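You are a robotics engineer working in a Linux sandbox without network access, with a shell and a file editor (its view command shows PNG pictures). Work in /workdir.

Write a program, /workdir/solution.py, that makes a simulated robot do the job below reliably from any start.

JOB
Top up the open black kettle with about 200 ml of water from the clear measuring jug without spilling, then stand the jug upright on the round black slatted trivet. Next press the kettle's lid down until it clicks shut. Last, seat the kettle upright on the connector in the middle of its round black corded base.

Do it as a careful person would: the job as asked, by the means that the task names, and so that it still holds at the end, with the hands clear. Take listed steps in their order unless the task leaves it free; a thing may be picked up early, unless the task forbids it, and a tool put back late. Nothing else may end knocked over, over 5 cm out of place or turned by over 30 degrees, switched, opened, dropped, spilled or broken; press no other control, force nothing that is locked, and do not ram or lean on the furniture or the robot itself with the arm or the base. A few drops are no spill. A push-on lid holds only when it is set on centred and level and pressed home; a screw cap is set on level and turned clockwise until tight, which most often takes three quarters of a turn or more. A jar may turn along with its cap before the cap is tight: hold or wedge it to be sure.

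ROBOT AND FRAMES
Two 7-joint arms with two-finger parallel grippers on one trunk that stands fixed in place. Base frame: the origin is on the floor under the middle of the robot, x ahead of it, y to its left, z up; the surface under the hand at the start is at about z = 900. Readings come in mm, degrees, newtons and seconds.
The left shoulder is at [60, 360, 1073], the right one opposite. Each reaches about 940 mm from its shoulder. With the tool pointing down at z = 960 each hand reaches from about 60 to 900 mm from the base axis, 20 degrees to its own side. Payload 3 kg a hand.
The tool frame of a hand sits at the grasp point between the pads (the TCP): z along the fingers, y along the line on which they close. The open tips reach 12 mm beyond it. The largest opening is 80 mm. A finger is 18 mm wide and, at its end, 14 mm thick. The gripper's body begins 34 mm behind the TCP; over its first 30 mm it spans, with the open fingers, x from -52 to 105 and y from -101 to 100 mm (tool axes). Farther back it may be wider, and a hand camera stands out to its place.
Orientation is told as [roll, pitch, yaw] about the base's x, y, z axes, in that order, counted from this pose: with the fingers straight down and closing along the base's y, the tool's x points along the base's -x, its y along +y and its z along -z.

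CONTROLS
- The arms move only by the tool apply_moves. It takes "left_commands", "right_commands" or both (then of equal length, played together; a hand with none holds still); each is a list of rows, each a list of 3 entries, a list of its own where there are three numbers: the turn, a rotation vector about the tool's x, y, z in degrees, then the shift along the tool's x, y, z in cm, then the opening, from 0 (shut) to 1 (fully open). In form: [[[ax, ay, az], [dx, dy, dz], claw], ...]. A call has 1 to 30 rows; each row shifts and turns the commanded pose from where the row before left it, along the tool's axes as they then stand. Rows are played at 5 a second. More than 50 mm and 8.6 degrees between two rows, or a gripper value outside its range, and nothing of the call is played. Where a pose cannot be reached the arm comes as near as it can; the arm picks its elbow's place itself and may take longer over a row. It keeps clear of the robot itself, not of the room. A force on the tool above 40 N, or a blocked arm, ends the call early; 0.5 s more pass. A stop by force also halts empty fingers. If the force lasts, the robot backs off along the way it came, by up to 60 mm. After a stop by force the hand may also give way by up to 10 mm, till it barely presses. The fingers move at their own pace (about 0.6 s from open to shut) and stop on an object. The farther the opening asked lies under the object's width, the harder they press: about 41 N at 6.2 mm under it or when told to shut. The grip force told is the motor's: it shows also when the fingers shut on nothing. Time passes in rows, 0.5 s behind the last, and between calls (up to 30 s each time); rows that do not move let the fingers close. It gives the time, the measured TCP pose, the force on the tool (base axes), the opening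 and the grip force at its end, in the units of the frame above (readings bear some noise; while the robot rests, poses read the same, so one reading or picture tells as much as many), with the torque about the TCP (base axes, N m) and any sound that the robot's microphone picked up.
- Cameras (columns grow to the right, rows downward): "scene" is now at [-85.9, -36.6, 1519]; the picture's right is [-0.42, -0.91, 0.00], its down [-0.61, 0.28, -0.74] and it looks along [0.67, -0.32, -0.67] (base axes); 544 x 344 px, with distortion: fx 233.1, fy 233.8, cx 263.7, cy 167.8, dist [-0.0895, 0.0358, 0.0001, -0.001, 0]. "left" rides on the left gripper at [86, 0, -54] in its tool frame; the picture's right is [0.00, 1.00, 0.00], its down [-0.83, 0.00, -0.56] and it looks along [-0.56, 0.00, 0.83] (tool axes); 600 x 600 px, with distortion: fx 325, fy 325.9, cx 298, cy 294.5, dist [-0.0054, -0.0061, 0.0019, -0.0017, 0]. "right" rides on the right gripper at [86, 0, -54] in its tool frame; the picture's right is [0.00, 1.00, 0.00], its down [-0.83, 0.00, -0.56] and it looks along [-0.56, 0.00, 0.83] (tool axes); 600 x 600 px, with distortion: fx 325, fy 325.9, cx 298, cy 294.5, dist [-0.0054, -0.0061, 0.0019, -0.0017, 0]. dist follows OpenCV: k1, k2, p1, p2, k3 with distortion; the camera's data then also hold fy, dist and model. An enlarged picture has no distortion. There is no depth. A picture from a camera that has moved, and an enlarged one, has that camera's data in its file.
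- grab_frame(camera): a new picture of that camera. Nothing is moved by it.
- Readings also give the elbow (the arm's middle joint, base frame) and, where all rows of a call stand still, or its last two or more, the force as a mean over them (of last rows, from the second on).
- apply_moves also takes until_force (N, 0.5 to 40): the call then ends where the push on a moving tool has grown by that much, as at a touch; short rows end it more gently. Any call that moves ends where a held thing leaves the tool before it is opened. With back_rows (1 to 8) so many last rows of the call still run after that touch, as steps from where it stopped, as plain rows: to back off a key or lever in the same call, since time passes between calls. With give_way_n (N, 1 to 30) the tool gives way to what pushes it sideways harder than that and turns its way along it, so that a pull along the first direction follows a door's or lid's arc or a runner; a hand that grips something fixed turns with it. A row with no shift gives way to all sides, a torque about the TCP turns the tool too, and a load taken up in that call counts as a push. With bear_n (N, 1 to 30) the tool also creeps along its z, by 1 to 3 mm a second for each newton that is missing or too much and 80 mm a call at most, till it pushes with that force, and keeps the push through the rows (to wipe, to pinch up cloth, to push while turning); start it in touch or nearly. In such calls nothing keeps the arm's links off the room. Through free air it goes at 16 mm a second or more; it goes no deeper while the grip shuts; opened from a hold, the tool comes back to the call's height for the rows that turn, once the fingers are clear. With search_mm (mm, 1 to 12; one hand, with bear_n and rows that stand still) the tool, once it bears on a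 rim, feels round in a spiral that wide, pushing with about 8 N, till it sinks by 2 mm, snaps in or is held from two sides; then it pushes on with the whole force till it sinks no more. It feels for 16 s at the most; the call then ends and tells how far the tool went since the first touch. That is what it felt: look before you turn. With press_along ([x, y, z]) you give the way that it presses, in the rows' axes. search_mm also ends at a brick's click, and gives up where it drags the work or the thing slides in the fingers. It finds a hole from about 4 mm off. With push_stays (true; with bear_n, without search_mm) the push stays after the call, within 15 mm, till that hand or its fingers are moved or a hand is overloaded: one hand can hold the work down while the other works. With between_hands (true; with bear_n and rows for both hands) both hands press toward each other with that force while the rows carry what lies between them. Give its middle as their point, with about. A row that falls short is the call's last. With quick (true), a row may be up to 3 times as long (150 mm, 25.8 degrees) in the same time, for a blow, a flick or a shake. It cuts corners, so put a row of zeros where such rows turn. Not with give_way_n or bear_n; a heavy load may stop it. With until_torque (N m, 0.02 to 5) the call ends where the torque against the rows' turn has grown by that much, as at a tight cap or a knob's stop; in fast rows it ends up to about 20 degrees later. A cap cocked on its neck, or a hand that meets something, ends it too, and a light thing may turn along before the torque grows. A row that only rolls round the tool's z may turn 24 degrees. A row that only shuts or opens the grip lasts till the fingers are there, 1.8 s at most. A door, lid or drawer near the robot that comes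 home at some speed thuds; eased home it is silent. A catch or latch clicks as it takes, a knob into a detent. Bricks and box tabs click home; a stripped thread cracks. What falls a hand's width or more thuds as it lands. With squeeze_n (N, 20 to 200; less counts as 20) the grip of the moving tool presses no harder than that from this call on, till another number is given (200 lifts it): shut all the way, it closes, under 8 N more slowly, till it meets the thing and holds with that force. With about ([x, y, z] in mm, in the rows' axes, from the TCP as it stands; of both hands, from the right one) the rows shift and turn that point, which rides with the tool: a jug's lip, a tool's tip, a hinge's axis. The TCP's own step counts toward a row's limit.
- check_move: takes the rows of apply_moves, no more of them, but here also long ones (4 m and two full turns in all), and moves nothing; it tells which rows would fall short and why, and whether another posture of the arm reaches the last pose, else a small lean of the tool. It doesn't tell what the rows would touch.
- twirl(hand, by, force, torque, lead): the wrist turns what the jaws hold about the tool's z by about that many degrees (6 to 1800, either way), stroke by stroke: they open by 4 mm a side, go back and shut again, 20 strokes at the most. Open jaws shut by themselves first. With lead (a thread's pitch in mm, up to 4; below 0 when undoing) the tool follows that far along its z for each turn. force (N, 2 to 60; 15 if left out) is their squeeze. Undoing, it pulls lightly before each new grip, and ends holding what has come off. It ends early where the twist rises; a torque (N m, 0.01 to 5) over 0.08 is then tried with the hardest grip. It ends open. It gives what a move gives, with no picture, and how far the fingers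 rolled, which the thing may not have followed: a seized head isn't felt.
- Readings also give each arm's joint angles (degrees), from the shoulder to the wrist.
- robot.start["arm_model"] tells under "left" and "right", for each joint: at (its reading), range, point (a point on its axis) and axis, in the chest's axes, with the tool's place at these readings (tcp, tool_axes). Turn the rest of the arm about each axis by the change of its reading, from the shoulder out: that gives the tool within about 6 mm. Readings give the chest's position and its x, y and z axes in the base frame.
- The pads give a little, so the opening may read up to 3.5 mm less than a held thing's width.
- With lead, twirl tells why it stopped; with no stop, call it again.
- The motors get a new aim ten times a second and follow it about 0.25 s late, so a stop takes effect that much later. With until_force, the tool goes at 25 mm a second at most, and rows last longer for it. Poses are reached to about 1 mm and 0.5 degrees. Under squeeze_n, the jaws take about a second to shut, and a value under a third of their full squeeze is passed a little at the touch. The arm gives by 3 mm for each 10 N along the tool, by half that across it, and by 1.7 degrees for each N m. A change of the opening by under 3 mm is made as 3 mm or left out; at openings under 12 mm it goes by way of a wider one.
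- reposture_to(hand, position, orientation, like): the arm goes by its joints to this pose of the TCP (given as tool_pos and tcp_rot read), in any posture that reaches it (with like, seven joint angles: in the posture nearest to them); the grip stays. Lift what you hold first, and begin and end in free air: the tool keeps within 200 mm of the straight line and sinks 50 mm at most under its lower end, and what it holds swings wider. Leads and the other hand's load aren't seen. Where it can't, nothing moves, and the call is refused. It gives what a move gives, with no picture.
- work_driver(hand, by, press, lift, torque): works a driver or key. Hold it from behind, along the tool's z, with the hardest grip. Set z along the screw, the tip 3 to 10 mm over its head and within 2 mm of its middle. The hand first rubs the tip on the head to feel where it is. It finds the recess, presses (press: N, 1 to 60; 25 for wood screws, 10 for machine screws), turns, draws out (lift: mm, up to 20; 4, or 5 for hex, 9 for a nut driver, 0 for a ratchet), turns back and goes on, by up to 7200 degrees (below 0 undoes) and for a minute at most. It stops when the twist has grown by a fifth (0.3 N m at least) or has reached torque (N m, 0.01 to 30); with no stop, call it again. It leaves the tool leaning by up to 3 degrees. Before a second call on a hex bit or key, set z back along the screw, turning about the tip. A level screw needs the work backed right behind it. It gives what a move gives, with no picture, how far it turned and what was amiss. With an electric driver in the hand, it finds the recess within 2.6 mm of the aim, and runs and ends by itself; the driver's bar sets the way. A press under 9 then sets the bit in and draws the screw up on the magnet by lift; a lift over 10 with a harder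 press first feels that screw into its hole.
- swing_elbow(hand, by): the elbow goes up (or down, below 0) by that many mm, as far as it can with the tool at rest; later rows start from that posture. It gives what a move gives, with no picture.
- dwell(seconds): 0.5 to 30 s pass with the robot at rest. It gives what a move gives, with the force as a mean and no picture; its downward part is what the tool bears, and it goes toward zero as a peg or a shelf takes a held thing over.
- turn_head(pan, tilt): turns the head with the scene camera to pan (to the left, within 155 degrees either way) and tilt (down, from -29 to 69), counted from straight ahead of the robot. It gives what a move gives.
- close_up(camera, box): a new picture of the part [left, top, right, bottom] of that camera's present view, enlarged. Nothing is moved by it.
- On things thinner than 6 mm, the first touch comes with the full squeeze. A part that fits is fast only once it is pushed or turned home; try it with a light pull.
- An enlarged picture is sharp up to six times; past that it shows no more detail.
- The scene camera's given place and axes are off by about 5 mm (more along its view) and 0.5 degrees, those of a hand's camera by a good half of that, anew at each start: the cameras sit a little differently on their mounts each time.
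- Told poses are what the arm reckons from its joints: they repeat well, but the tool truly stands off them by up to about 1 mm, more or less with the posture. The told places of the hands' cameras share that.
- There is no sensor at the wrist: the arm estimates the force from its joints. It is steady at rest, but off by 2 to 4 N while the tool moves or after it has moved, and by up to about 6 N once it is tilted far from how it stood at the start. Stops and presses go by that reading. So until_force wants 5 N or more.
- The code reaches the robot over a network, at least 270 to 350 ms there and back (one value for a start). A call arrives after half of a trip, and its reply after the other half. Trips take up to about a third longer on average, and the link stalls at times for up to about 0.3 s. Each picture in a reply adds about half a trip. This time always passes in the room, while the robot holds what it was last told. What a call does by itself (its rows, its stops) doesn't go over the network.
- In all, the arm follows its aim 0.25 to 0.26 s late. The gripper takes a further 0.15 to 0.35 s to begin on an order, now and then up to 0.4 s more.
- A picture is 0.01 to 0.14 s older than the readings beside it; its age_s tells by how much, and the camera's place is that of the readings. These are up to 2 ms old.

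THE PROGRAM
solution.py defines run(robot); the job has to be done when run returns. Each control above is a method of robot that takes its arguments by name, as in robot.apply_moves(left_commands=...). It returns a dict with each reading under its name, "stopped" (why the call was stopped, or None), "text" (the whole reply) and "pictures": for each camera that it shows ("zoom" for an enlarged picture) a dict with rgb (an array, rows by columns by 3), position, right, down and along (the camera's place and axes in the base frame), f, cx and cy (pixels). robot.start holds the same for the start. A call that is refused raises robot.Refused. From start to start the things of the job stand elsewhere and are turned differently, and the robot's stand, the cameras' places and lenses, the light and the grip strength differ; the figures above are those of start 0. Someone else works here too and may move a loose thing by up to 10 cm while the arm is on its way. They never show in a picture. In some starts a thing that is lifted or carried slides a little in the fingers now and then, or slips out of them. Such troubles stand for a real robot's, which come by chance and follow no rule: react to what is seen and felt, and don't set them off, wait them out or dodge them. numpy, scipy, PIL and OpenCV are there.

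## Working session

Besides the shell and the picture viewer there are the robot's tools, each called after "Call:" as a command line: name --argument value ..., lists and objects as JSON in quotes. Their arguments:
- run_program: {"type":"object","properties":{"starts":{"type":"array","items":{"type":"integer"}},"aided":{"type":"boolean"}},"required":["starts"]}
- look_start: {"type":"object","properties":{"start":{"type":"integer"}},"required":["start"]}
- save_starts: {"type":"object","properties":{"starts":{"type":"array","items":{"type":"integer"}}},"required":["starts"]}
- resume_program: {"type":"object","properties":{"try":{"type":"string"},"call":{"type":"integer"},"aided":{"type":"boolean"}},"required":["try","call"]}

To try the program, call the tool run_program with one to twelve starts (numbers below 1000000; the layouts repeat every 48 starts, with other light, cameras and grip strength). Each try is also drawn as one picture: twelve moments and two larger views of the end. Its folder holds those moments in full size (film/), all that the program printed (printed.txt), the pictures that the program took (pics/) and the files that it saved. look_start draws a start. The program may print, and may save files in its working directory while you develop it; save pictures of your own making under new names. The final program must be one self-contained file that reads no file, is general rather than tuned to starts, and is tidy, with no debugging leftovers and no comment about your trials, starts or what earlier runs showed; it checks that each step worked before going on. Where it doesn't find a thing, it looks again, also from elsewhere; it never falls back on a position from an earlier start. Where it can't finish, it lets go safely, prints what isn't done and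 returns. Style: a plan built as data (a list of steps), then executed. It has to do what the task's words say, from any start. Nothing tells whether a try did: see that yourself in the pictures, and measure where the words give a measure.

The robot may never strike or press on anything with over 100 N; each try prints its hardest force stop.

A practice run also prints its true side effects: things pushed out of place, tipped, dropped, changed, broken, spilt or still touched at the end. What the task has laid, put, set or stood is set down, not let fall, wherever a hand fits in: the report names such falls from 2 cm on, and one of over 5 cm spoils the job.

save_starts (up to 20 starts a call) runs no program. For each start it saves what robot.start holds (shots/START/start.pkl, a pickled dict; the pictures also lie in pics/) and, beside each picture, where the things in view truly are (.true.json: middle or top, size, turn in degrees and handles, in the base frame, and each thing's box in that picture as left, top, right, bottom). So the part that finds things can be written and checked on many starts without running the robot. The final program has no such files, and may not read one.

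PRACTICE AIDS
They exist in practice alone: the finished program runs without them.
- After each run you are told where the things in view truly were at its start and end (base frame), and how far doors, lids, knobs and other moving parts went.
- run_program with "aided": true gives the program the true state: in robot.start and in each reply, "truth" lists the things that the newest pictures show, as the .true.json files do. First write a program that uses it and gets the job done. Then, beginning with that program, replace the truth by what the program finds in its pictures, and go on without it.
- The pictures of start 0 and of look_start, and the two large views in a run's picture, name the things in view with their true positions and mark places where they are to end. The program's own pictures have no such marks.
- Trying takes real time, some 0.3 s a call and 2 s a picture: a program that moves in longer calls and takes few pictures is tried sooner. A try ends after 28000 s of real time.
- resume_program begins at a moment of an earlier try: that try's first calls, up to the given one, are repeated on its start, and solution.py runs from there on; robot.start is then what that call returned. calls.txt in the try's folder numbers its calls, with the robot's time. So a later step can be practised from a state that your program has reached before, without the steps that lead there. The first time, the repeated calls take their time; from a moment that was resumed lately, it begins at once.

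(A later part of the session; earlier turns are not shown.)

```bash
cd /workdir && ls && wc -l src/*.py && cat build.sh && cat src/a_geom.py src/b_arm.py src/c_things.py
```

```text
V.py
__pycache__
bh.py
bj.py
bk.py
build.sh
bundle.py
bw.py
crop.py
dev
dv.py
ed.py
ed.sh
fing0.py
fing1.py
fing2.py
fitc.py
hobs.json
hobs.py
koff.py
lg.sh
mont.py
old
pics
runs
shots
shp.py
sm.sh
solution.py
src
start0
tab.py
taps.json
tb.py
tb2.py
tb3.py
tc.py
tcan.py
tdbg.py
tdbg2.py
th.py
th2.py
tk.py
tk2.py
tk3.py
tl.py
toff.out
toff.py
toff2.out
tplan.py
truths.py
ts.py
tside.py
tside2.py
tstage.py
tstat.py
tv1.py
tv2.py
v
why.py
   97 src/a_geom.py
  226 src/b_arm.py
  218 src/c_things.py
  357 src/d_vision.py
  100 src/e_robot.py
  356 src/f_job.py
  174 src/g_steps.py
   10 src/x1.py
   27 src/x2.py
    3 src/x3.py
   82 src/z_debug.py
   14 src/z_ref.py
 1664 total
#!/bin/sh
cd /workdir; cat src/a_geom.py src/b_arm.py src/c_things.py src/d_vision.py src/e_robot.py src/f_job.py src/g_steps.py "$@" > solution.py; python3 -m py_compile solution.py
"""Top up the kettle from the jug, stand the jug on the trivet, shut the lid, seat the kettle.

Lengths are in mm, angles in degrees, volumes in ml. A pose is a 4x4 matrix in the base frame.
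A place is (x, y, z, yaw, tilt): a thing's own x points to its handle, and tilt lowers its spout.
"""
import copy
import itertools
import math
from collections import namedtuple

import cv2
import numpy as np
from scipy.spatial.distance import cdist
from scipy.spatial.transform import Rotation

COUNTER = 900.0
UP = np.array([0.0, 0.0, 1.0])
TOOL_DOWN = np.diag([-1.0, 1.0, -1.0])


class Trouble(Exception):
    """A step did not work out."""


# ---------------------------------------------------------------- geometry

def unit(v):
    return np.asarray(v, float) / np.linalg.norm(v, axis=-1, keepdims=True)


def wrap(angle):
    return (angle + 180.0) % 360.0 - 180.0


def heading(angle):
    a = np.radians(angle)
    return np.stack([np.cos(a), np.sin(a), 0 * a], -1)


def bearing(v):
    return math.degrees(math.atan2(v[1], v[0]))


def about(axis, angle):
    """Rotation matrices about the x, y or z axis (0, 1, 2), for one angle or an array of them."""
    a = np.radians(angle)
    i, j = (axis + 1) % 3, (axis + 2) % 3
    r = np.zeros(np.shape(a) + (3, 3))
    r[..., axis, axis] = 1
    r[..., i, i] = r[..., j, j] = np.cos(a)
    r[..., j, i] = np.sin(a)
    r[..., i, j] = -r[..., j, i]
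    return r


def pose(position, rotation=np.eye(3)):
    t = np.zeros(np.broadcast_shapes(np.shape(position)[:-1], rotation.shape[:-2]) + (4, 4))
    t[..., :3, :3], t[..., :3, 3], t[..., 3, 3] = rotation, position, 1
    return t


def pose_at(place):
    place = np.asarray(place, float)
    return pose(place[..., :3], about(2, place[..., 3]) @ about(1, -place[..., 4]))


def place_of(t):
    return np.r_[t[:3, 3], bearing(t[:3, 0]), math.degrees(math.asin(t[2, 0]))]


def moved(place, by):
    return np.r_[place[:3] + by, place[3:]]


def carry(t, points):
    """Points given in the frame t, in the frame that t is given in."""
    return points @ np.swapaxes(t[..., :3, :3], -1, -2) + t[..., None, :3, 3]


def grid(*axes):
    return np.stack(np.meshgrid(*axes), -1).reshape(-1, len(axes)).astype(float)


def turn_between(a, b):
    return Rotation.from_matrix(a[:3, :3].T @ b[:3, :3]).as_rotvec(degrees=True)


def apart(a, b):
    """How far two poses of a thing differ, at its middle or toward its handle."""
    points = np.array([[0.0, 0, 0], [80, 0, 0]])
    return np.linalg.norm(carry(a, points) - carry(b, points), axis=1).max()


def lean(t):
    return math.degrees(math.acos(min(1.0, t[2, 2])))


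# ---------------------------------------------------------------- the arms
# The model is the right arm's; the left arm is its mirror image.

JOINT_LOW = np.array([-164.0, -99, -164, 6, -164, -33, -209])
JOINT_HIGH = np.array([164.0, 99, 164, 174, 164, 179, 119])
SHOULDER = np.array([60.0, -360, 1073])
UPPER_ARM = np.array([82.5, 0, 316])
FOREARM = np.array([-82.5, 0, 384])
WRIST = np.array([-88.0, 0, 207])
MIRROR = {"right": np.ones(3), "left": np.array([1.0, -1, 1])}
OTHER = {"right": "left", "left": "right"}
CAMERA_MOUNT = pose([86, 0, -54], np.array([[0, -0.8275, -0.5615], [1, 0, 0], [0, -0.5615, 0.8275]]))
# Balls (x, y, z, radius) round the hand, in the tool frame.
HAND_BALLS = np.array([[0, -62, -66, 44], [0, 0, -66, 44], [0, 62, -66, 44], [80, 0, -66, 36],
                       [0, -36, -8, 22], [0, 36, -8, 22]], float)
SHOULDER_BALLS = np.array([[*SHOULDER * side, 130] for side in MIRROR.values()])
NO_BALLS = np.zeros((0, 4))


def mirrored(hand, t):
    m = np.r_[MIRROR[hand], 1]
    return t * m[:, None] * m


def links(q):
    """The axes of the seven links and the places of elbow, wrist and TCP."""
    axes = [about(2, q[..., 0])]
    for i in range(1, 7):
        axes.append(axes[-1] @ about(1 if i % 2 else 2, q[..., i]))
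    elbow = SHOULDER + axes[2] @ UPPER_ARM
    wrist = elbow + axes[3] @ FOREARM
    return axes, elbow, wrist, wrist + axes[5] @ WRIST


def tool_at(hand, q):
    axes, _, _, tcp = links(q)
    return mirrored(hand, pose(tcp, axes[6]))


def step_toward(hand, q, tools):
    """One least-motion step of the joints toward tool poses, as the robot makes it, and the gap it had."""
    tools = mirrored(hand, tools)
    axes, elbow, wrist, tcp = links(q)
    spin = np.stack([axes[i][..., 1 if i % 2 else 2] for i in range(7)], 1)
    arms = tcp[:, None] - np.stack([SHOULDER + 0 * tcp] * 3 + [elbow, wrist, wrist, tcp], 1)
    jacobian = np.concatenate([np.cross(spin, arms) / 1000, spin], 2)
    turn = np.cross(axes[6], tools[..., :3, :3], axis=-2).sum(-1) / 2
    gap = np.concatenate([(tools[..., :3, 3] - tcp) / 1000, turn], 1)
    pull = np.linalg.solve(np.swapaxes(jacobian, 1, 2) @ jacobian + 1e-5 * np.eye(6), gap[..., None])
    return q + np.degrees(jacobian @ pull)[..., 0], 1000 * np.linalg.norm(gap, axis=1)


def solve(hand, q, tools):
    """Postures at the tool poses, found from the guesses q, and which of them got there."""
    for _ in range(24):
        reached, gap = step_toward(hand, q, tools)
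        step = reached - q
        q = q + step * (25 / np.maximum(abs(step).max(1, keepdims=True), 25))
        q = q.clip(JOINT_LOW + 3, JOINT_HIGH - 3)
    return q, (gap < 0.5) & (abs(tool_at(hand, q) - tools)[:, :3, :3].max((1, 2)) < 0.05)


def random_postures(count):
    return np.random.default_rng(0).uniform([-130, -70, -130, 50, -140, 0, -195], [130, 70, 130, 160, 140, 165, 105],
                                            (count, 7))


def balls_in(t, balls):
    centres = carry(t, balls[..., :3])
    return np.concatenate([centres, np.broadcast_to(balls[..., 3:], centres.shape[:-1] + (1,))], -1)


def arm_balls(hand, q):
    """Balls round the links, and the tool pose."""
    axes, elbow, wrist, tcp = links(q)
    upper, lower = SHOULDER + 316 * axes[2][..., 2], wrist - 384 * axes[3][..., 2]
    flange = tcp - 207 * axes[6][..., 2]
    centres = np.stack([(SHOULDER + upper) / 2, (upper + elbow) / 2, elbow, 0.75 * lower + 0.25 * wrist,
                        (lower + wrist) / 2, 0.25 * lower + 0.75 * wrist, wrist, flange,
                        tcp - 130 * axes[6][..., 2]], -2) * MIRROR[hand]
    radii = np.broadcast_to([70.0, 75, 90, 65, 75, 90, 90, 70, 55], centres.shape[:-1])
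    return np.concatenate([centres, radii[..., None]], -1), mirrored(hand, pose(tcp, axes[6]))


def gap_to_posts(balls, posts):
    """Least distance from balls to upright cylinders (x, y, top, radius)."""
    d = balls[..., None, :3] - posts[:, :3]
    side = np.hypot(d[..., 0], d[..., 1]) - posts[:, 3]
    outside = np.hypot(np.maximum(side, 0), np.maximum(d[..., 2], 0))
    return (outside - balls[..., 3:]).min((-1, -2), initial=999)


def gap_to_balls(balls, others):
    d = cdist(balls.reshape(-1, 4)[:, :3], others[:, :3]) - others[:, 3]
    return (d.min(1, initial=999).reshape(balls.shape[:-1]) - balls[..., 3]).min(-1)


def gap_to_blocks(balls, blocks):
    d = np.maximum(blocks[:, 0] - balls[..., None, :3], balls[..., None, :3] - blocks[:, 1])
    return (np.sqrt((np.maximum(d, 0) ** 2).sum(-1)) - balls[..., 3:]).min((-1, -2), initial=999)


class Room:
    """What one arm has to keep clear of: the things as posts by name, fixed blocks, and the other arm's balls."""

    def __init__(self, hand, posts, blocks, other_arm=NO_BALLS):
        self.hand, self.posts, self.blocks, self.other_arm = hand, posts, blocks, other_arm

    def posts_but(self, *names):
        return np.vstack([NO_BALLS] + [posts for name, posts in self.posts.items() if name not in names])

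    def ease(self, q, touching=(), held=None, load=NO_BALLS, bulk=NO_BALLS):
        """How much room postures leave, at the joints' limits and round the arm: under 0 there is none.

        The balls of a load, which has to keep clear of the room, and of a bulk, which the arm has to, are in the tool frame.
        """
        arm, tool = arm_balls(self.hand, q)
        hand = balls_in(tool, np.vstack([HAND_BALLS, load]))
        both = np.concatenate([arm, hand], -2)
        gap = np.minimum.reduce([
            gap_to_posts(arm, self.posts_but(held)) - 10,
            gap_to_posts(hand, self.posts_but(held, *touching)),
            gap_to_blocks(both, self.blocks),
            gap_to_balls(both, self.other_arm) - 20,
            gap_to_balls(hand, SHOULDER_BALLS),
            gap_to_balls(balls_in(np.linalg.inv(tool), arm[..., :6, :]), bulk),
            (arm[..., 2] - arm[..., 3]).min(-1) - COUNTER - 20,
            (hand[..., 2] - hand[..., 3])[..., :len(HAND_BALLS)].min(-1) - COUNTER])
        joints = np.minimum(q - JOINT_LOW, JOINT_HIGH - q).min(-1) - 3
        return np.minimum.reduce([gap / 2, joints, q[..., 3] - 28])

    def postures(self, tool, touching=(), count=24):
        """A spread of postures that reach a tool pose and have room."""
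        q, there = solve(self.hand, random_postures(300), tool)
        q = q[there]
        ease = self.ease(q, touching=touching)
        chosen = []
        for i in np.argsort(-ease):
            if ease[i] > 0 and all(abs(q[i] - other).max() > 9 for other in chosen):
                chosen.append(q[i])
        return chosen[:count]

    def lookouts(self, start, name, outline, distances, slopes, screen):
        """Roomy postures from which the camera sees a thing's outline past the screening balls, the handiest first."""
        distance, slope, turn, roll = grid(distances, slopes, range(0, 360, 20), range(0, 360, 45)).T
        axes = about(2, turn) @ about(1, 90 + slope) @ about(2, roll)
        eyes = outline.mean(0) - distance[:, None] * axes[:, :, 2]
        rays = (eyes[:, None] + np.linspace(0.1, 0.95, 12)[:, None, None, None] * (outline - eyes[:, None])).transpose(1, 2, 0, 3)
        rays = np.insert(rays, 3, 10, -1)
        gaps = [gap_to_posts(rays, self.posts_but(name)), gap_to_balls(rays, screen), gap_to_blocks(rays, self.blocks)]
        hidden = (np.min(gaps, 0) < 0).mean(1)
        tools = np.tile(pose(eyes, axes @ about(0, -10)) @ np.linalg.inv(CAMERA_MOUNT), (3, 1, 1))
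        q, there = solve(self.hand, np.repeat([start, *random_postures(2)], len(eyes), 0), tools)
        q, cost = q[there], np.tile(600 * hidden + 0.5 * distance, 3)[there]
        ease = self.ease(q)
        cost += np.linalg.norm(q - start, axis=1) - 8 * np.minimum(ease, 20)
        return [q[i] for i in np.argsort(cost) if ease[i] > 8]

    def path(self, start, goal):
        """Postures that lead from one posture to another in up to three straight joint moves, or None."""
        ends = np.array([start, goal])
        at_ends = self.ease(ends)

        def free(a, b):
            q = a + np.linspace(0, 1, 30)[:, None, None] * (b - a)
            least = (at_ends - 2 + 0.2 * np.linalg.norm(q[..., None, :] - ends, axis=-1)).min(-1)
            return (self.ease(q) >= np.minimum(least, 8)).all(0)

        if free(start, goal)[0]:
            return [goal]
        spread = random_postures(300)
        around = (spread - spread.mean(0)) * 0.3
        vias = np.vstack([ends.mean(0) + around, start + around / 2, goal + around / 2, spread])
        firsts, lasts = vias[free(start, vias)], vias[free(vias, goal)]
        i, j = np.unravel_index(np.argsort(cdist(firsts, lasts), None)[:900], (len(firsts), len(lasts)))
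        paths = [[firsts[i[k]], lasts[j[k]], goal] for k in np.flatnonzero(free(firsts[i], lasts[j]))] if len(i) else []
        return min(paths, key=lambda path: np.linalg.norm(np.diff([start, *path], axis=0), axis=1).sum(), default=None)


# On a leg the tool rides at `grip` on a frame, for which ways(place) lists the ways on from a place.
# A route's trail holds its start posture and then the postures passed on each leg.
Leg = namedtuple("Leg", "ways grip touching held load bulk price")
Route = namedtuple("Route", "ease cost trail place ways")


def routes(room, starts, first, legs, least=0, slack=0, width=30):
    """Start postures and way points, leg by leg, the roomiest first. Some slack may be given for the first steps."""
    beam = [Route(20.0, 0.0, [q[None]], first, []) for q in starts]
    for leg in legs:
        trials = [(route, np.vstack([route.place, *way])) for route in beam for way in leg.ways(route.place)]
        if not trials:
            return []
        ease, q = np.array([r.ease for r, _ in trials]), np.array([r.trail[-1][-1] for r, _ in trials])
        points = np.array([way for _, way in trials])
        cost = np.array([r.cost for r, _ in trials]) + leg.price(points[:, -1])
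        alive, trail = np.arange(len(trials)), [q.copy()]
        for start, span in zip(points.swapaxes(0, 1), np.diff(points, axis=1).swapaxes(0, 1)):
            steps = np.ceil(np.maximum(np.linalg.norm(span[:, :3], axis=1) / 45, abs(span[:, 3:]).max(1) / 9))
            for i in range(1, int(steps.max()) + 1):
                go = alive[steps[alive] >= i]
                if not len(go):
                    break
                tools = pose_at(start[go] + span[go] * (i / steps[go])[:, None]) @ leg.grip
                reached = step_toward(room.hand, q[go], tools)[0]
                reached, gap = step_toward(room.hand, reached, tools)
                jump = abs(reached - q[go]).max(1)
                slack = max(slack - 3, 0)
                here = room.ease(reached, leg.touching, leg.held, leg.load, leg.bulk) + slack
                ease[go] = np.minimum.reduce([ease[go], here, 40 - gap, 45 - jump])
                cost[go] += jump / 150
                q[go] = reached
                trail.append(q.copy())
                alive = alive[ease[alive] > least]
        trail = np.array(trail)
        beam = [Route(ease[i], cost[i], trials[i][0].trail + [trail[:, i]], points[i, -1],
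                      trials[i][0].ways + [points[i, 1:]]) for i in alive[np.argsort((cost - ease)[alive])[:width]]]
    return beam


def swept_by(hand, postures, load=NO_BALLS):
    """Balls round all that an arm passes through."""
    arm, tool = arm_balls(hand, postures)
    balls = np.concatenate([arm, balls_in(tool, np.vstack([HAND_BALLS, load]))], -2).reshape(-1, 4)
    return balls[np.unique(np.round(balls / [60, 60, 60, 30]), axis=0, return_index=True)[1]]


# ---------------------------------------------------------------- the things and the ways to handle them

JUG_LIP = np.array([-71.0, 0.0, 145.0])
# The water that stays in the jug (second row) at a tilt (first row).
STAYS_IN_JUG = np.array([[44, 48, 52, 56, 60, 64, 68, 72, 76, 80, 84],
                         [539, 474, 403, 333, 268, 209, 157, 110, 69, 35, 10]])
KETTLE_RIM = 196.0
# How high in the trivet and the base a load comes to rest.
SEATS = {"trivet": 18.0, "base": 16.5}
# Upright cylinders (x, y, top, radius) round each thing, in its own frame.
POSTS = {
    "jug": [[0, 0, 145, 62], [-55, 0, 145, 20], [85, 0, 137, 20]],
    "kettle": [[0, 0, 200, 74], [-62, 0, 198, 20], [112, 0, 190, 28], [56, -97, 30, 18]],
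    "open lid": [[58, -42, 296, 16], [58, 0, 316, 24], [58, 42, 296, 16]],
    "trivet": [[0, 0, 18, 90]],
    "base": [[0, 0, 24, 90]],
}
# Balls (x, y, z, radius) round what is carried, in its own frame.
BALLS = {"jug": np.array([[0, 0, 45, 62], [0, 0, 105, 68], [95, 0, 45, 22]], float),
         "kettle": np.array([[0, 0, 50, 76], [0, 0, 145, 76], [120, 0, 60, 25], [56, -97, 22, 20],
                             [60, 0, 292, 24], [58, -38, 268, 20], [58, 38, 268, 20]], float)}
# How far under its resting height a load is lowered at most, unless the hand feels that it is borne.
SETTLING = {"jug": 3, "kettle": 7}
# How far a thing shifts along and turns about its own axes in the fingers: commonly, and when it slips.
PLAY = {"jug": [2, 0, 2, 0, 3, 0], "kettle": [2.5, 1.5, 0, 2, 3, 2]}
SLIP = {"jug": [7, 0, 7, 0, 5, 0], "kettle": [4, 1, 0, 3.5, 4, 5]}
REACH_IN = 60.0
HOVER = 40.0


# Blocks round what stands in the kitchen, and its free worktop, from the hob's near left corner.
KITCHEN = {
    "wall": [(498, -2000, 0), (900, 2000, 2000)],
    "hood": [(38, -900, 720), (498, 5, 2000)],
    "tap": [(20, 915, 0), (270, 1030, 350)],
    "pot": [(120, -340, 0), (440, 5, 140)],
    "bottles": [(440, 0, 0), (498, 130, 270)],
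    "mug": [(390, 175, 0), (480, 262, 100)],
    "bowl": [(295, 310, 0), (460, 460, 85)],
    "carton": [(395, 440, 0), (470, 505, 210)],
    "utensils": [(-290, -360, 0), (60, -195, 35)],
}
WORKTOP = np.array([(-276, -190), (498, 738)])
# Until the hob is found: the counter with all that may stand on it, and wherever the hood may hang.
UNKNOWN_KITCHEN = [[(150, -2000, 0), (2000, 2000, 1220)], [(520, -2000, 1620), (2000, -330, 3000)]]
MAST = np.array([(-220, -110, 0), (-10, 110, 1650)])


def room_posts(things, lid_open):
    lid = {"kettle": POSTS["open lid"]} if lid_open else {}
    return {name: balls_in(t, np.array(POSTS[name] + lid.get(name, []), float)) for name, t in things.items()}


def room_blocks(hob):
    return np.array([MAST, *(UNKNOWN_KITCHEN if hob is None else np.array(list(KITCHEN.values())) + hob)])


def pinch_grip(x, z, pitch, turned):
    """The tool across a handle, leaning away from the body, with its camera over the body or turned outward."""
    return pose([x, 0, z], about(1, pitch) @ TOOL_DOWN @ about(2, 180 * turned))


def side_grip(x, z, angle):
    """The tool level, one finger under a handle's top bar and one over it, with the camera outward."""
    along, outward = -heading(angle), heading(angle - 90 * np.sign(angle))
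    return pose([x, 0, z], np.column_stack([outward, np.cross(along, outward), along]))


def swivelled(grip, angle):
    """A pinch grip after the thing has sagged between the pads."""
    return pose(grip[:3, 3], about(1, angle) @ grip[:3, :3])


POURING_GRIPS = [pinch_grip(77, 129, pitch, False) for pitch in (35, 15)]
CARRYING_GRIPS = [side_grip(81, 179, angle) for angle in (-55, 55, -66, 66)]
SLIDING_GRIPS = {
    "jug": [pinch_grip(*place, turned) for place in ((78, 129, 0), (77, 129, 35), (82, 132, -15)) for turned in (False, True)],
    "kettle": CARRYING_GRIPS[:2] + [pinch_grip(*place, True) for place in ((115, 168, 45), (110, 173, 25), (95, 179, 0))],
}
LID_GRIP = pose([0, 0, 0], TOOL_DOWN)
# Where each thing is easy to work with: least x, y, yaw, and the room that it needs behind the counter's edge.
HANDY = {"jug": (380, -280, 15, 110), "kettle": (400, 50, 105, 120)}


def backed(place, grip, distance):
    """The place at which the tool has drawn back along its fingers."""
    return moved(place, -distance * (pose_at(place) @ grip)[:3, 2])


def pouring_place(kettle, yaw, tilt):
    """The tilted jug with its lip over the kettle's mouth, as low as its wall allows and away from the lid."""
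    aside = kettle[:3, :3] @ [-21 * abs(math.sin(math.radians(yaw - place_of(kettle)[3]))), 0, 0]
    out = np.interp(tilt, [0, 35, 48], [70, 35, 19])
    over = np.interp(tilt, [0, 35, 48, 60, 72], [165, 85, 52, 36, 26])
    lip = kettle[:3, 3] + aside + out * heading(yaw) + (KETTLE_RIM + over) * UP
    return np.r_[lip - pose_at([0, 0, 0, yaw, tilt])[:3, :3] @ JUG_LIP, yaw, tilt]


def nearby_turns(start, goal):
    """The goal yaw, reached from the start yaw one way round or the other."""
    short = wrap(goal - start)
    return [start + short] + ([start + short - 360 * np.sign(short)] if abs(short) > 90 else [])


def ways_to_kettle(kettle, place):
    spout = place_of(kettle)[3] + 180
    for offset in range(-90, 91, 15):
        for yaw in nearby_turns(place[3], spout + offset):
            ready = pouring_place(kettle, yaw, 20)
            for z in (ready[2], COUNTER + 280, COUNTER + 350):
                yield [np.r_[place[:2], z, place[3:]], np.r_[ready[:2], z, ready[3:]], ready]


def ways_over(spot, place):
    """Ways up, across and down to a spot, where the jug may face anywhere."""
    for turn in range(-180, 181, 20):
        for z in (max(place[2], spot[2]), COUNTER + 200, COUNTER + 350):
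            yield [np.r_[place[:2], z, place[3:]], np.r_[spot[:2], z, place[3] + turn, 0], np.r_[spot, place[3] + turn, 0]]


def ways_across(spot, place):
    """Low ways to a spot, where the kettle may face anywhere."""
    for turn in range(-240, 241, 12):
        goal = np.r_[spot, place[3] + turn, 0]
        for way, turned in ((0.5, 0.5), (0.3, 0.8), (0.7, 0.3)):
            yield [place + (goal - place) * [way, way, 1, turned, 1], goal]


def handy_place(name, hob):
    x, y, yaw, margin = HANDY[name]
    return np.array([max(x, hob[0] + WORKTOP[0, 0] + margin), y, COUNTER, yaw, 0])


def awkwardness(name, hob, places):
    off = places - handy_place(name, hob)
    turn = np.maximum(abs(wrap(off[..., 3])) - {"jug": 50, "kettle": 12}[name], 0)
    return np.maximum(np.linalg.norm(off[..., :2], axis=-1) - 40, 0) / 12 + turn / 4


def ways_to_handy(name, hob, place):
    handy = handy_place(name, hob)
    spots = [handy[:2] + by for by in ((0, 0), (0, 70), (0, -70), (60, 0))] + [(handy[:2] + place[:2]) / 2, place[:2]]
    for spot in spots:
        for turn in range(-240, 241, 20):
            yield [np.r_[spot, place[2], place[3] + turn, 0]]


def leg(ways, grip, held=None, touching=(), loaded=True, price=lambda places: 0):
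    bulk = balls_in(np.linalg.inv(grip), BALLS[held]) if held else NO_BALLS
    return Leg(ways, grip, touching, held, bulk if loaded else NO_BALLS, bulk, price)


def taking_legs(name, grip, lift):
    return [leg(lambda p: [[backed(p, grip, -REACH_IN)]], grip, touching=[name]),
            leg(lambda p: [[moved(p, lift * UP)]], grip, name, loaded=False)]


def leaving_leg(name, grip, drop):
    leaving = leg(lambda p: [[moved(p, -drop * UP), backed(moved(p, -drop * UP), grip, REACH_IN)]], grip, name, loaded=False)
    return leaving._replace(bulk=np.vstack([leaving.bulk, leaving.bulk + [0, 0, REACH_IN, 0]]))


def sliding_legs(name, grip, ways, price=lambda places: 0):
    return [leg(ways, grip, name, price=price), leaving_leg(name, grip, 0)]


def placing_legs(name, spot, grip, under=()):
    ways = ways_over if name == "jug" else ways_across
    return [leg(lambda p: ways(spot + HOVER * UP, p), grip, name, under), leaving_leg(name, grip, HOVER)]


def seat_on(things, name):
    return things[name] @ pose(SEATS[name] * UP)


def trivet_legs(things, grip):
    return placing_legs("jug", seat_on(things, "trivet")[:3, 3], grip, ["trivet"])


def seating_legs(things, grip):
    return placing_legs("kettle", seat_on(things, "base")[:3, 3], grip, ["base"])


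def gauging_legs(things, grip):
    """Back over the bare counter where the jug stood, and on to the trivet."""
    return placing_legs("jug", things["jug"][:3, 3], swivelled(grip, 4))[:1] + trivet_legs(things, swivelled(grip, 7))


def pouring_legs(things, grip):
    kettle = things["kettle"]
    return [leg(lambda p: ways_to_kettle(kettle, p), grip, "jug"),
            leg(lambda p: [[pouring_place(kettle, p[3], tilt) for tilt in (35, 48, 60, 79, 48, 20)]], swivelled(grip, 4),
                "jug", loaded=False),
            *gauging_legs(things, swivelled(grip, 4))]


def lid_frame(angle):
    return pose([63, 0, 198], about(1, angle))


def opening_legs(kettle):
    """Down to a shut lid's knob, round the hinge with the tool leaning back as it goes, and away."""
    arc = [np.r_[(kettle @ lid_frame(angle) @ [-75, 0, 22, 1])[:3], place_of(kettle)[3], -0.7 * angle]
           for angle in np.linspace(0, 81, 10)]
    return [leg(lambda p, way=way: [way], LID_GRIP, touching=["kettle"])
            for way in (arc[:1], arc[1:], [backed(arc[-1], LID_GRIP, REACH_IN)])]


def shutting_legs(kettle):
    """Down behind the open lid, forward over the mouth to swing it down, down on its knob, and up."""
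    def through(*points):
        return leg(lambda p: [[np.r_[point, p[3:]] for point in carry(kettle, np.array(points, float))]], LID_GRIP,
                   touching=["kettle"])

    return [through((105, 0, 306)), through((60, 0, 306), (25, 0, 300), (-12, 0, 275)),
            through((-12, 0, 226)), through((-12, 0, 310))]
```

```bash
cd /workdir && cat src/d_vision.py
```

```text
# ---------------------------------------------------------------- seeing
# Each thing is found by laying the edges of its shape on the edges in the pictures.

def ring(radius, z, count=40):
    return heading(np.linspace(0, 360, count, endpoint=False)) * np.reshape(radius, (-1, 1)) + z * UP


def spouted_ring(radius, z, spout, count=72):
    off_spout = np.linspace(-180, 180, count, endpoint=False)
    return ring(radius + spout * np.exp(-(off_spout / 17.2) ** 2), z, count)


def turned(profile):
    return np.vstack([ring(radius, z) for radius, z in profile])


def box(low, high):
    return np.array([[x, y, z] for x in (low[0], high[0]) for y in (low[1], high[1]) for z in (low[2], high[2])], float)


def tube(points, radius):
    ball = np.vstack([ring(radius * math.cos(a), radius * math.sin(a), 12) for a in np.linspace(-1.3, 1.3, 7)])
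    return [np.vstack([ball + a, ball + b]) for a, b in zip(points, points[1:])]


def jug_bore(z):
    return 47.5 + 0.069 * z


def jug_scale():
    """Points on the jug's red scale: its lines, and the figures beside the long ones."""
    marks = [(120.2, 70), (107, 102), (93.5, 79), (79.3, 102), (64.8, 79), (49.7, 102)]
    return np.vstack([heading(-np.arange(first, 111.5, 2.0)) * (jug_bore(z) + 2.2) + z * UP for z, first in marks])


def kettle_solids(lid_angle):
    handle = [(62, 179), (100, 179), (120, 163), (125, 120), (126, 65), (113, 46), (80, 36)]
    lid = [turned([(52, -8), (59, 0), (36, 5)]).clip([-42.5, -60, -60], 60) + [-62, 0, 0],
           turned([(12.3, 18), (12.3, 21.5), (8, 26)]) + [-75, 0, 0]]
    return ([turned([(76.5, 0), (78.8, 5), (69.6, 100), (57.5, 196)]),
             np.vstack([spouted_ring(57.5, 196, 18.5)[32:41], [-62, 0, 157]]),
             carry(pose_at([0, 0, 0, -60, 0]), box((97, -12, 20), (125.5, 12, 24)))]
            + tube(np.insert(handle, 1, 0, axis=1), 11.4) + [carry(lid_frame(lid_angle), part) for part in lid])


def both_fingers(parts, width):
    return [(np.array(part, float) + [0, width / 2, 0]) * [1, side, 1] for part in parts for side in (1, -1)]


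def hand_solids(width):
    fingers = [box((-10, -1, -10), (10, 16, 12.5)),
               np.vstack([box((-11, 5, -14), (10, 18, -6)), box((-13, 4, -40), (13, 30, -24))])]
    return both_fingers(fingers, width) + [box((-34, -60, -60), (24, 60, -34))]


# The borders on a finger, in the tool frame with the pad's face at y = 0.
FINGER_BORDERS = [[(8.0, 2.0, 10.4), (8.1, 13.0, 10.6)], [(8.4, 9.6, 9.5), (8.5, 9.6, -4.0)],
                  [(8.6, 14.5, 9.0), (8.9, 14.4, -4.5)], [(6.4, 8.8, -4.9), (-8.6, 8.6, -5.1)],
                  [(-9.4, 7.5, -4.9), (-9.0, 1.5, -5.0)], [(8.5, 16.6, -6.1), (10.6, 24.2, -21.0)],
                  [(-10.0, 9.0, -6.2), (-10.6, 16.9, -20.5)], [(9.4, 12.2, -22.9), (-7.6, 11.7, -23.2)]]
# A shape has dark solids, seen by their outline; thin lines, dark or light; or borders of any contrast.
# It may bear red marks.
SHAPES = {
    "jug": {"lines": [np.vstack([spouted_ring(58.75, 144.5, 12)] * 2)[:73]], "marks": [jug_scale()]},
    "open kettle": {"solids": kettle_solids(82)},
    "shut kettle": {"solids": kettle_solids(0)},
    "trivet": {"solids": [turned([(88, 11), (90, 14.5), (88, 18)])]},
    "base": {"solids": [turned([(90, 1.2), (90, 23.3)])]},
    "hob": {"solids": [box((0, -580, 2), (470, 0, 4))]},
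}
# How far a standing thing may be from a first guess, along and about its own axes. The base may lie on its cord.
LEEWAY = {"jug": [20, 20, 0, 0, 0, 3], "kettle": [20, 20, 0, 0, 0, 20], "raised kettle": [20, 20, 3, 2, 2, 20],
          "trivet": [20, 20, 0, 0, 0, 0], "base": [20, 20, 4, 3, 3, 0], "hob": [20, 20, 0, 0, 0, 0]}


def shape_in(t, shape):
    return {kind: [carry(t, part) for part in parts] for kind, parts in shape.items()}


class View:
    """A picture, the camera's true pose, and a mask of the parts that are not to be trusted."""

    def __init__(self, picture, mount=np.eye(4)):
        axes = np.column_stack([picture["right"], picture["down"], picture["along"]])
        self.told = pose(picture["position"], Rotation.from_matrix(axes).as_matrix())
        self.pose = self.told @ mount
        self.focal = np.array([picture["f"], picture.get("fy", picture["f"])])
        self.centre = np.array([picture["cx"], picture["cy"]])
        self.lens = picture.get("dist", np.zeros(5))
        self.rgb = cv2.GaussianBlur(picture["rgb"].astype(np.float32), (0, 0), 0.6)
        self.light = self.rgb.max(2)
        self.red = cv2.GaussianBlur(np.log((self.rgb[..., 0] + 15) / (self.rgb[..., 1] + 15)), (0, 0), 1)
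        self.clear = np.ones(self.light.shape, np.uint8)

    def project(self, points):
        p = (points - self.pose[:3, 3]) @ self.pose[:3, :3]
        xy = (p[..., :2] / np.maximum(p[..., 2:], 5)).clip(-1.6, 1.6)
        x, y, r2 = xy[..., :1], xy[..., 1:], (xy ** 2).sum(-1, keepdims=True)
        k1, k2, p1, p2 = self.lens[:4]
        bent = xy * (1 + k1 * r2 + k2 * r2 ** 2 + 2 * p1 * y + 2 * p2 * x) + r2 * [p2, p1]
        return self.centre + self.focal * bent

    def draw(self, mask, points, value):
        if ((points - self.pose[:3, 3]) @ self.pose[:3, 2]).max() > 20:
            cv2.fillConvexPoly(mask, cv2.convexHull(np.round(self.project(points)).astype(np.int32)), value)

    def hide(self, solids):
        for points in solids:
            self.draw(self.clear, points, 0)

    def past(self, shape, t):
        """This view without the part that a thing covers."""
        view = copy.copy(self)
        view.clear = self.clear.copy()
        view.hide(shape_in(t, shape).get("solids", []))
        return view

    def hide_balls(self, balls):
        self.hide([tube([ball[:3]] * 2, 1.08 * ball[3])[0] for ball in balls
                   if (ball[:3] - self.pose[:3, 3]) @ self.pose[:3, 2] > ball[3] / 2])

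    def sample(self, image, pixels):
        flat = pixels.reshape(-1, pixels.shape[-2], 2).astype(np.float32)
        values = np.vstack([cv2.remap(image, part, None, cv2.INTER_LINEAR)
                            for part in np.array_split(flat, len(flat) // 30000 + 1)])
        return values.reshape(pixels.shape[:-1] + image.shape[2:])

    def sees(self, pixels, normals):
        return (self.sample(self.clear, pixels + 3 * normals) > 0) & (self.sample(self.clear, pixels - 3 * normals) > 0)


def spread_along(points, pixels, spacing):
    """Points at an even spacing along a line as it is pictured, and its normals there."""
    steps = np.diff(pixels, axis=0)
    ends = np.r_[0, np.cumsum(np.linalg.norm(steps, axis=1) + 1e-9)]
    at = np.arange(spacing / 2, ends[-1], spacing)
    i = np.searchsorted(ends, at) - 1
    share = ((at - ends[i]) / (ends[i + 1] - ends[i]))[:, None]
    return points[i] + share * (points[i + 1] - points[i]), unit(steps[i])[:, ::-1] * [1, -1]


def edges(shape, t, view, spacing=4.0):
    """Points of a shape that show as edges in a view, in its own frame, and their outward normals in the picture."""
    found = [spread_along(line, view.project(carry(t, line)), spacing)
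             for kind in ("lines", "borders") for line in shape.get(kind, [])]
    covered = np.zeros(view.light.shape, np.uint8)
    for solid in shape.get("solids", []):
        view.draw(covered, carry(t, solid), 1)
    for solid in shape.get("solids", []):
        pixels = view.project(carry(t, solid))
        hull = cv2.convexHull(pixels.astype(np.float32), returnPoints=False)[:, 0]
        hull = np.r_[hull, hull[0]]
        points, normals = spread_along(solid[hull], pixels[hull], spacing * max(1, pixels_per_mm(view, carry(t, solid)) / 1.5))
        if len(points):
            outside = view.sample(covered, view.project(carry(t, points)) + 3 * normals) == 0
            found.append((points[outside], normals[outside]))
    return tuple(np.vstack(part) for part in zip((np.zeros((0, 3)), np.zeros((0, 2))), *found))


def contrast(shape, view, pixels, normals, gap):
    """How much the picture looks like the shape's kind of edge at these pixels, from 0 to 1, and in grey levels."""
    inner, outer = (view.sample(view.light, pixels + side * gap * normals) for side in (-1, 1))
    change = abs(outer - inner) if "borders" in shape else outer - inner
    if "lines" in shape:
        line = sum(view.sample(view.light, pixels + side * gap * normals) for side in (-0.3, 0, 0.3)) / 3
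        change = np.maximum(np.minimum(inner, outer) - line, 0.6 * (line - np.maximum(inner, outer)))
    return np.maximum(change, 0) / (np.maximum(inner, outer) + 25), change


def pixels_per_mm(view, points):
    return view.focal[0] / np.median(np.linalg.norm(points - view.pose[:3, 3], axis=-1))


def matches(shape, t, view, reach):
    """Edge points of the shape, their normals, the nearest edges found in the picture, and how clear these are."""
    points, normals = edges(shape, t, view)
    pixels = view.project(carry(t, points))
    seen = view.sees(pixels, normals) if len(points) else np.zeros(0, bool)
    points, normals, pixels = points[seen], normals[seen], pixels[seen]
    if not len(points):
        return points, normals, pixels, np.zeros(0)
    offsets = np.arange(-reach, reach + 0.1, 0.25)
    probes = pixels[:, None] + offsets[:, None] * normals[:, None]
    gap = max(2.2, 2.6 * pixels_per_mm(view, carry(t, points))) if "lines" in shape else 1.2
    strength, change = contrast(shape, view, probes, normals[:, None], gap)
    peak = np.zeros(change.shape, bool)
    peak[:, 1:-1] = (change[:, 1:-1] >= change[:, :-2]) & (change[:, 1:-1] > change[:, 2:])
    worth = peak * np.minimum(strength, 0.35) * (1 - 0.5 * (offsets / reach) ** 2)
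    best, row = worth.argmax(1), np.arange(len(points))
    return points, normals, probes[row, best], np.clip(peak[row, best] * strength[row, best] / 0.12 - 0.3, 0, 1)


def nudged(t, change):
    return t @ pose(change[..., :3], Rotation.from_rotvec(change[..., 3:], degrees=True).as_matrix())


def refine(shape, guess, views, leeway, reaches=(9, 7, 5, 4, 3, 3)):
    """The pose that lays the shape's edges best on the pictures, the share of them that fit, and their count.

    leeway says how far the pose may be from the guess, along and about the thing's own axes.
    """
    change, leeway = np.zeros(6), np.maximum(leeway, 1e-4)
    for reach in reaches:
        pairs = [(view, *matches(shape, nudged(guess, change), view, reach)) for view in views]
        clearness = np.concatenate([pair[4] for pair in pairs])

        def misses(c):
            return np.concatenate([((view.project(carry(nudged(guess, c), points)) - found) * normals).sum(1)
                                   for view, points, normals, found, _ in pairs])

        for _ in range(3):
            miss = misses(change)
            slope = np.column_stack([(misses(change + 0.05 * e) - miss) / 0.05 for e in np.eye(6)])
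            weight = 0.3 * clearness / (1 + (miss / (0.25 * reach)) ** 2)
            change -= np.linalg.solve(slope.T * weight @ slope + np.diag(leeway ** -2.0),
                                      slope.T * weight @ miss + change / leeway ** 2)
    fitting = (clearness > 0.3) & (abs(misses(change)) < 2)
    return nudged(guess, change), fitting.sum() / max(len(fitting), 1), len(fitting)


def likeness(shape, t, nearby, views):
    """A rough score for each of many poses near t."""
    score, total = np.zeros(len(nearby)), 10
    for view in views:
        points, normals = edges(shape, t, view, 8)
        if len(points):
            scale = pixels_per_mm(view, carry(t, points))
            pixels = view.project(carry(nearby, points))
            if "lines" in shape:
                gap = max(2.4, 2.6 * scale)
                strength = np.max([contrast(shape, view, pixels + side * gap * normals, normals, gap)[0]
                                   for side in (-0.6, 0, 0.6)], 0).clip(0, 0.25)
            else:
                strength = contrast(shape, view, pixels, normals, np.clip(6 * scale, 4, 12))[0].clip(0, 0.6)
            seen = view.sees(pixels, normals)
            score, total = score + (strength * seen).sum(1), total + (0.25 + 0.75 * seen).sum(1)
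    return score / total


def marks_on(shape, poses, views):
    """How well a shape's marks, if it has any, show in some poses: from 0 to 1."""
    score = np.zeros(np.shape(poses)[:-2])
    for view, points in itertools.product(views, shape.get("marks", [])):
        under, on, over = (view.sample(view.red, view.project(carry(poses, points + z * UP))) for z in (-6.5, 0, 6.5))
        score += ((on - np.maximum(under, over)) / 0.06).clip(0, 1).mean(-1) / len(views)
    return score


def search(shape, leeway, views, low, high, z):
    """Fits (pose, share, count) of an upright shape between two corners of the counter, the likeliest first."""
    step = 5 if "lines" in shape else 10
    near = pose(grid(*[np.arange(-40, 40, step) + step / 2] * 2, [0]))
    found, yaws = [], range(0, 360, 20) if leeway[5] >= 20 else [0]
    for x, y, yaw in grid(np.arange(low[0], high[0], 80) + 40, np.arange(low[1], high[1], 80) + 40, yaws):
        t = pose_at([x, y, z, yaw, 0])
        score = likeness(shape, t, near @ t, views)
        found.append((score.max(), near[score.argmax()] @ t))
    chosen = []
    for _, t in sorted(found, key=lambda f: -f[0]):
        if len(chosen) < 8 and all(math.dist(t[:2, 3], c[:2, 3]) > 25 or abs(turn_between(t, c)[2]) > 25 for c in chosen):
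            chosen.append(t)
    fits = [settle(shape, leeway, t, views) for t in chosen]
    return sorted(fits, key=merit, reverse=True)


def merit(fit):
    return fit[1] * fit[2] / (fit[2] + 30)


def settle(shape, leeway, guess, views):
    """The best upright fit close to a guess. A marked shape is otherwise almost round, so it may face anywhere."""
    if "marks" in shape:
        guess = refine(shape, guess, views, leeway)[0]
        facings = nudged(guess, grid([0], [0], [0], [0], [0], range(0, 360, 4)))
        score = [likeness(shape, t, t[None], views)[0] for t in facings] + 0.1 * marks_on(shape, facings, views)
        guess = facings[score.argmax()]
    elif leeway[5]:
        nearby = nudged(guess, grid([-3, 0, 3], [-3, 0, 3], [0], [0], [0], np.arange(-12, 13, 3)))
        guess = nearby[likeness(shape, guess, nearby, views).argmax()]
    offsets = grid([0, -6, 6], [0, -6, 6], [0], [0], [0], [0])[:9 if leeway[2] else 1]
    return max((refine(shape, t, views, leeway) for t in nudged(guess, offsets)), key=merit)


def likeliest(shape, around, spread, views, count):
    """The likeliest of many poses scattered round a guess."""
    poses = nudged(around, np.random.default_rng(0).normal(size=(count, 6)) * spread)
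    return poses[(likeness(shape, around, poses, views) + 0.3 * marks_on(shape, poses, views)).argmax()]


def in_hand(shape, name, taken, grip, tool, views):
    """The pose and share of a held thing's fit. Since it was taken it may have sagged, and seldom slipped."""
    pivot, slip, sag = pose(taken[:3, 3]), np.array(SLIP[name]), np.eye(6)[4]
    shape = shape_in(np.linalg.inv(pivot), shape)
    first, last = (tool @ np.linalg.inv(g) @ pivot for g in (taken, grip))
    tried = [(0.0, last)] + [(0.02, likeliest(shape, t, 14 * sag, views, 400)) for t in (first, last)]
    for angle in (2, -7, -16, -25):
        rough = likeliest(shape, nudged(first, angle * sag), slip, views, 5000)
        tried.append((0.1 if "marks" in shape else 0.03, likeliest(shape, rough, slip / 3, views, 1500)))
    fits = []
    for doubt, guess in tried:
        t, share, _ = refine(shape, guess, views, np.maximum(PLAY[name], [1, 1, 1, 0.4, 0.4, 0.4]), (10, 7, 5, 4, 3))
        change = np.r_[(np.linalg.inv(guess) @ t)[:3, 3], turn_between(guess, t)] * np.sign(PLAY[name])
        fits.append((share + marks_on(shape, t, views) - doubt, nudged(guess, change) @ np.linalg.inv(pivot), share))
    return max(fits, key=lambda fit: fit[0])[1:]


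def lid_stands_open(kettle, views):
    """Whether the outline of an open lid shows over the kettle, or at least is not seen to be missing."""
    views = [view.past(SHAPES["shut kettle"], kettle @ pose(3 * UP)) for view in views]
    _, share, count = refine(SHAPES["open kettle"], kettle, views, [1, 1, 1, 0, 0, 1], (5, 4))
    return share > 0.55 or count < 10


def stripes_on(t, views):
    """How strongly a dark disc is striped."""
    across = np.arange(-46, 46.1, 2)
    points = carry(t, grid(across, across, [18]))
    stripes = []
    for view in views:
        pixels = view.project(points)
        if view.sample(view.clear, pixels).mean() > 0.9:
            patch = view.sample(view.light, pixels).reshape(len(across), -1)
            stripes.append(abs(patch - cv2.GaussianBlur(patch, (0, 0), 4)).mean() / np.median(view.light))
    return max(stripes, default=0)


def water_edge(jug, view, levels):
    """How well the water's edge shows at each of some levels on the jug's axis."""
    around = heading(np.arange(0, 360, 3))
    depth = levels[:, None] - jug_bore(levels)[:, None] * (around @ jug[2, :3]) / jug[2, 2]
    pixels = view.project(carry(jug, (jug_bore(depth) + 0.2)[..., None] * around + depth[..., None] * UP))
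    normals = unit(pixels - pixels.mean(1, keepdims=True))
    inner, outer = (np.log(view.sample(view.rgb, pixels + side * 1.5 * normals) + 10) for side in (-1, 1))
    darker = outer - inner
    return (darker[..., 0].clip(0, 0.25) + 2 * (darker[..., 0] - darker[..., 2]).clip(-0.05, 0.08)).mean(1)


def water_in(jug, view, least, most):
    """The volume within bounds that suits a view of the jug best, and how clearly it shows."""
    levels = np.arange(4, 100, 0.25)
    volumes = math.pi * (levels - 3.5) * jug_bore((levels + 3.5) / 2) ** 2 / 1000
    score = water_edge(jug, view, levels) * (volumes > least) * (volumes < most)
    return volumes[score.argmax()], score.max()


def true_mount(pictures, width):
    """Where a hand's camera really sits, from where it is told to, judged by the fingers in its pictures."""
    shape = shape_in(np.linalg.inv(CAMERA_MOUNT), {"borders": both_fingers(FINGER_BORDERS, width)})
    views = [View({**picture, "position": np.zeros(3), "right": [1, 0, 0], "down": [0, 1, 0], "along": UP})
             for picture in pictures]
    shifts = grid(*[np.arange(-11, 11.1, 0.8)] * 2, np.arange(-15, 15.1, 1.5))[:, None]
    points, normals = edges(shape, np.eye(4), views[0], 8)
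    score = np.min([contrast(shape, view, view.project(points + shifts), normals, 2.5)[0] for view in views], 0)
    guess = pose(shifts[np.minimum(score, 0.3).sum(1).argmax(), 0])
    return np.linalg.inv(refine(shape, guess, views, [5, 5, 5, 0.3, 0.3, 0.3], (4, 3, 3, 2.5))[0])
```

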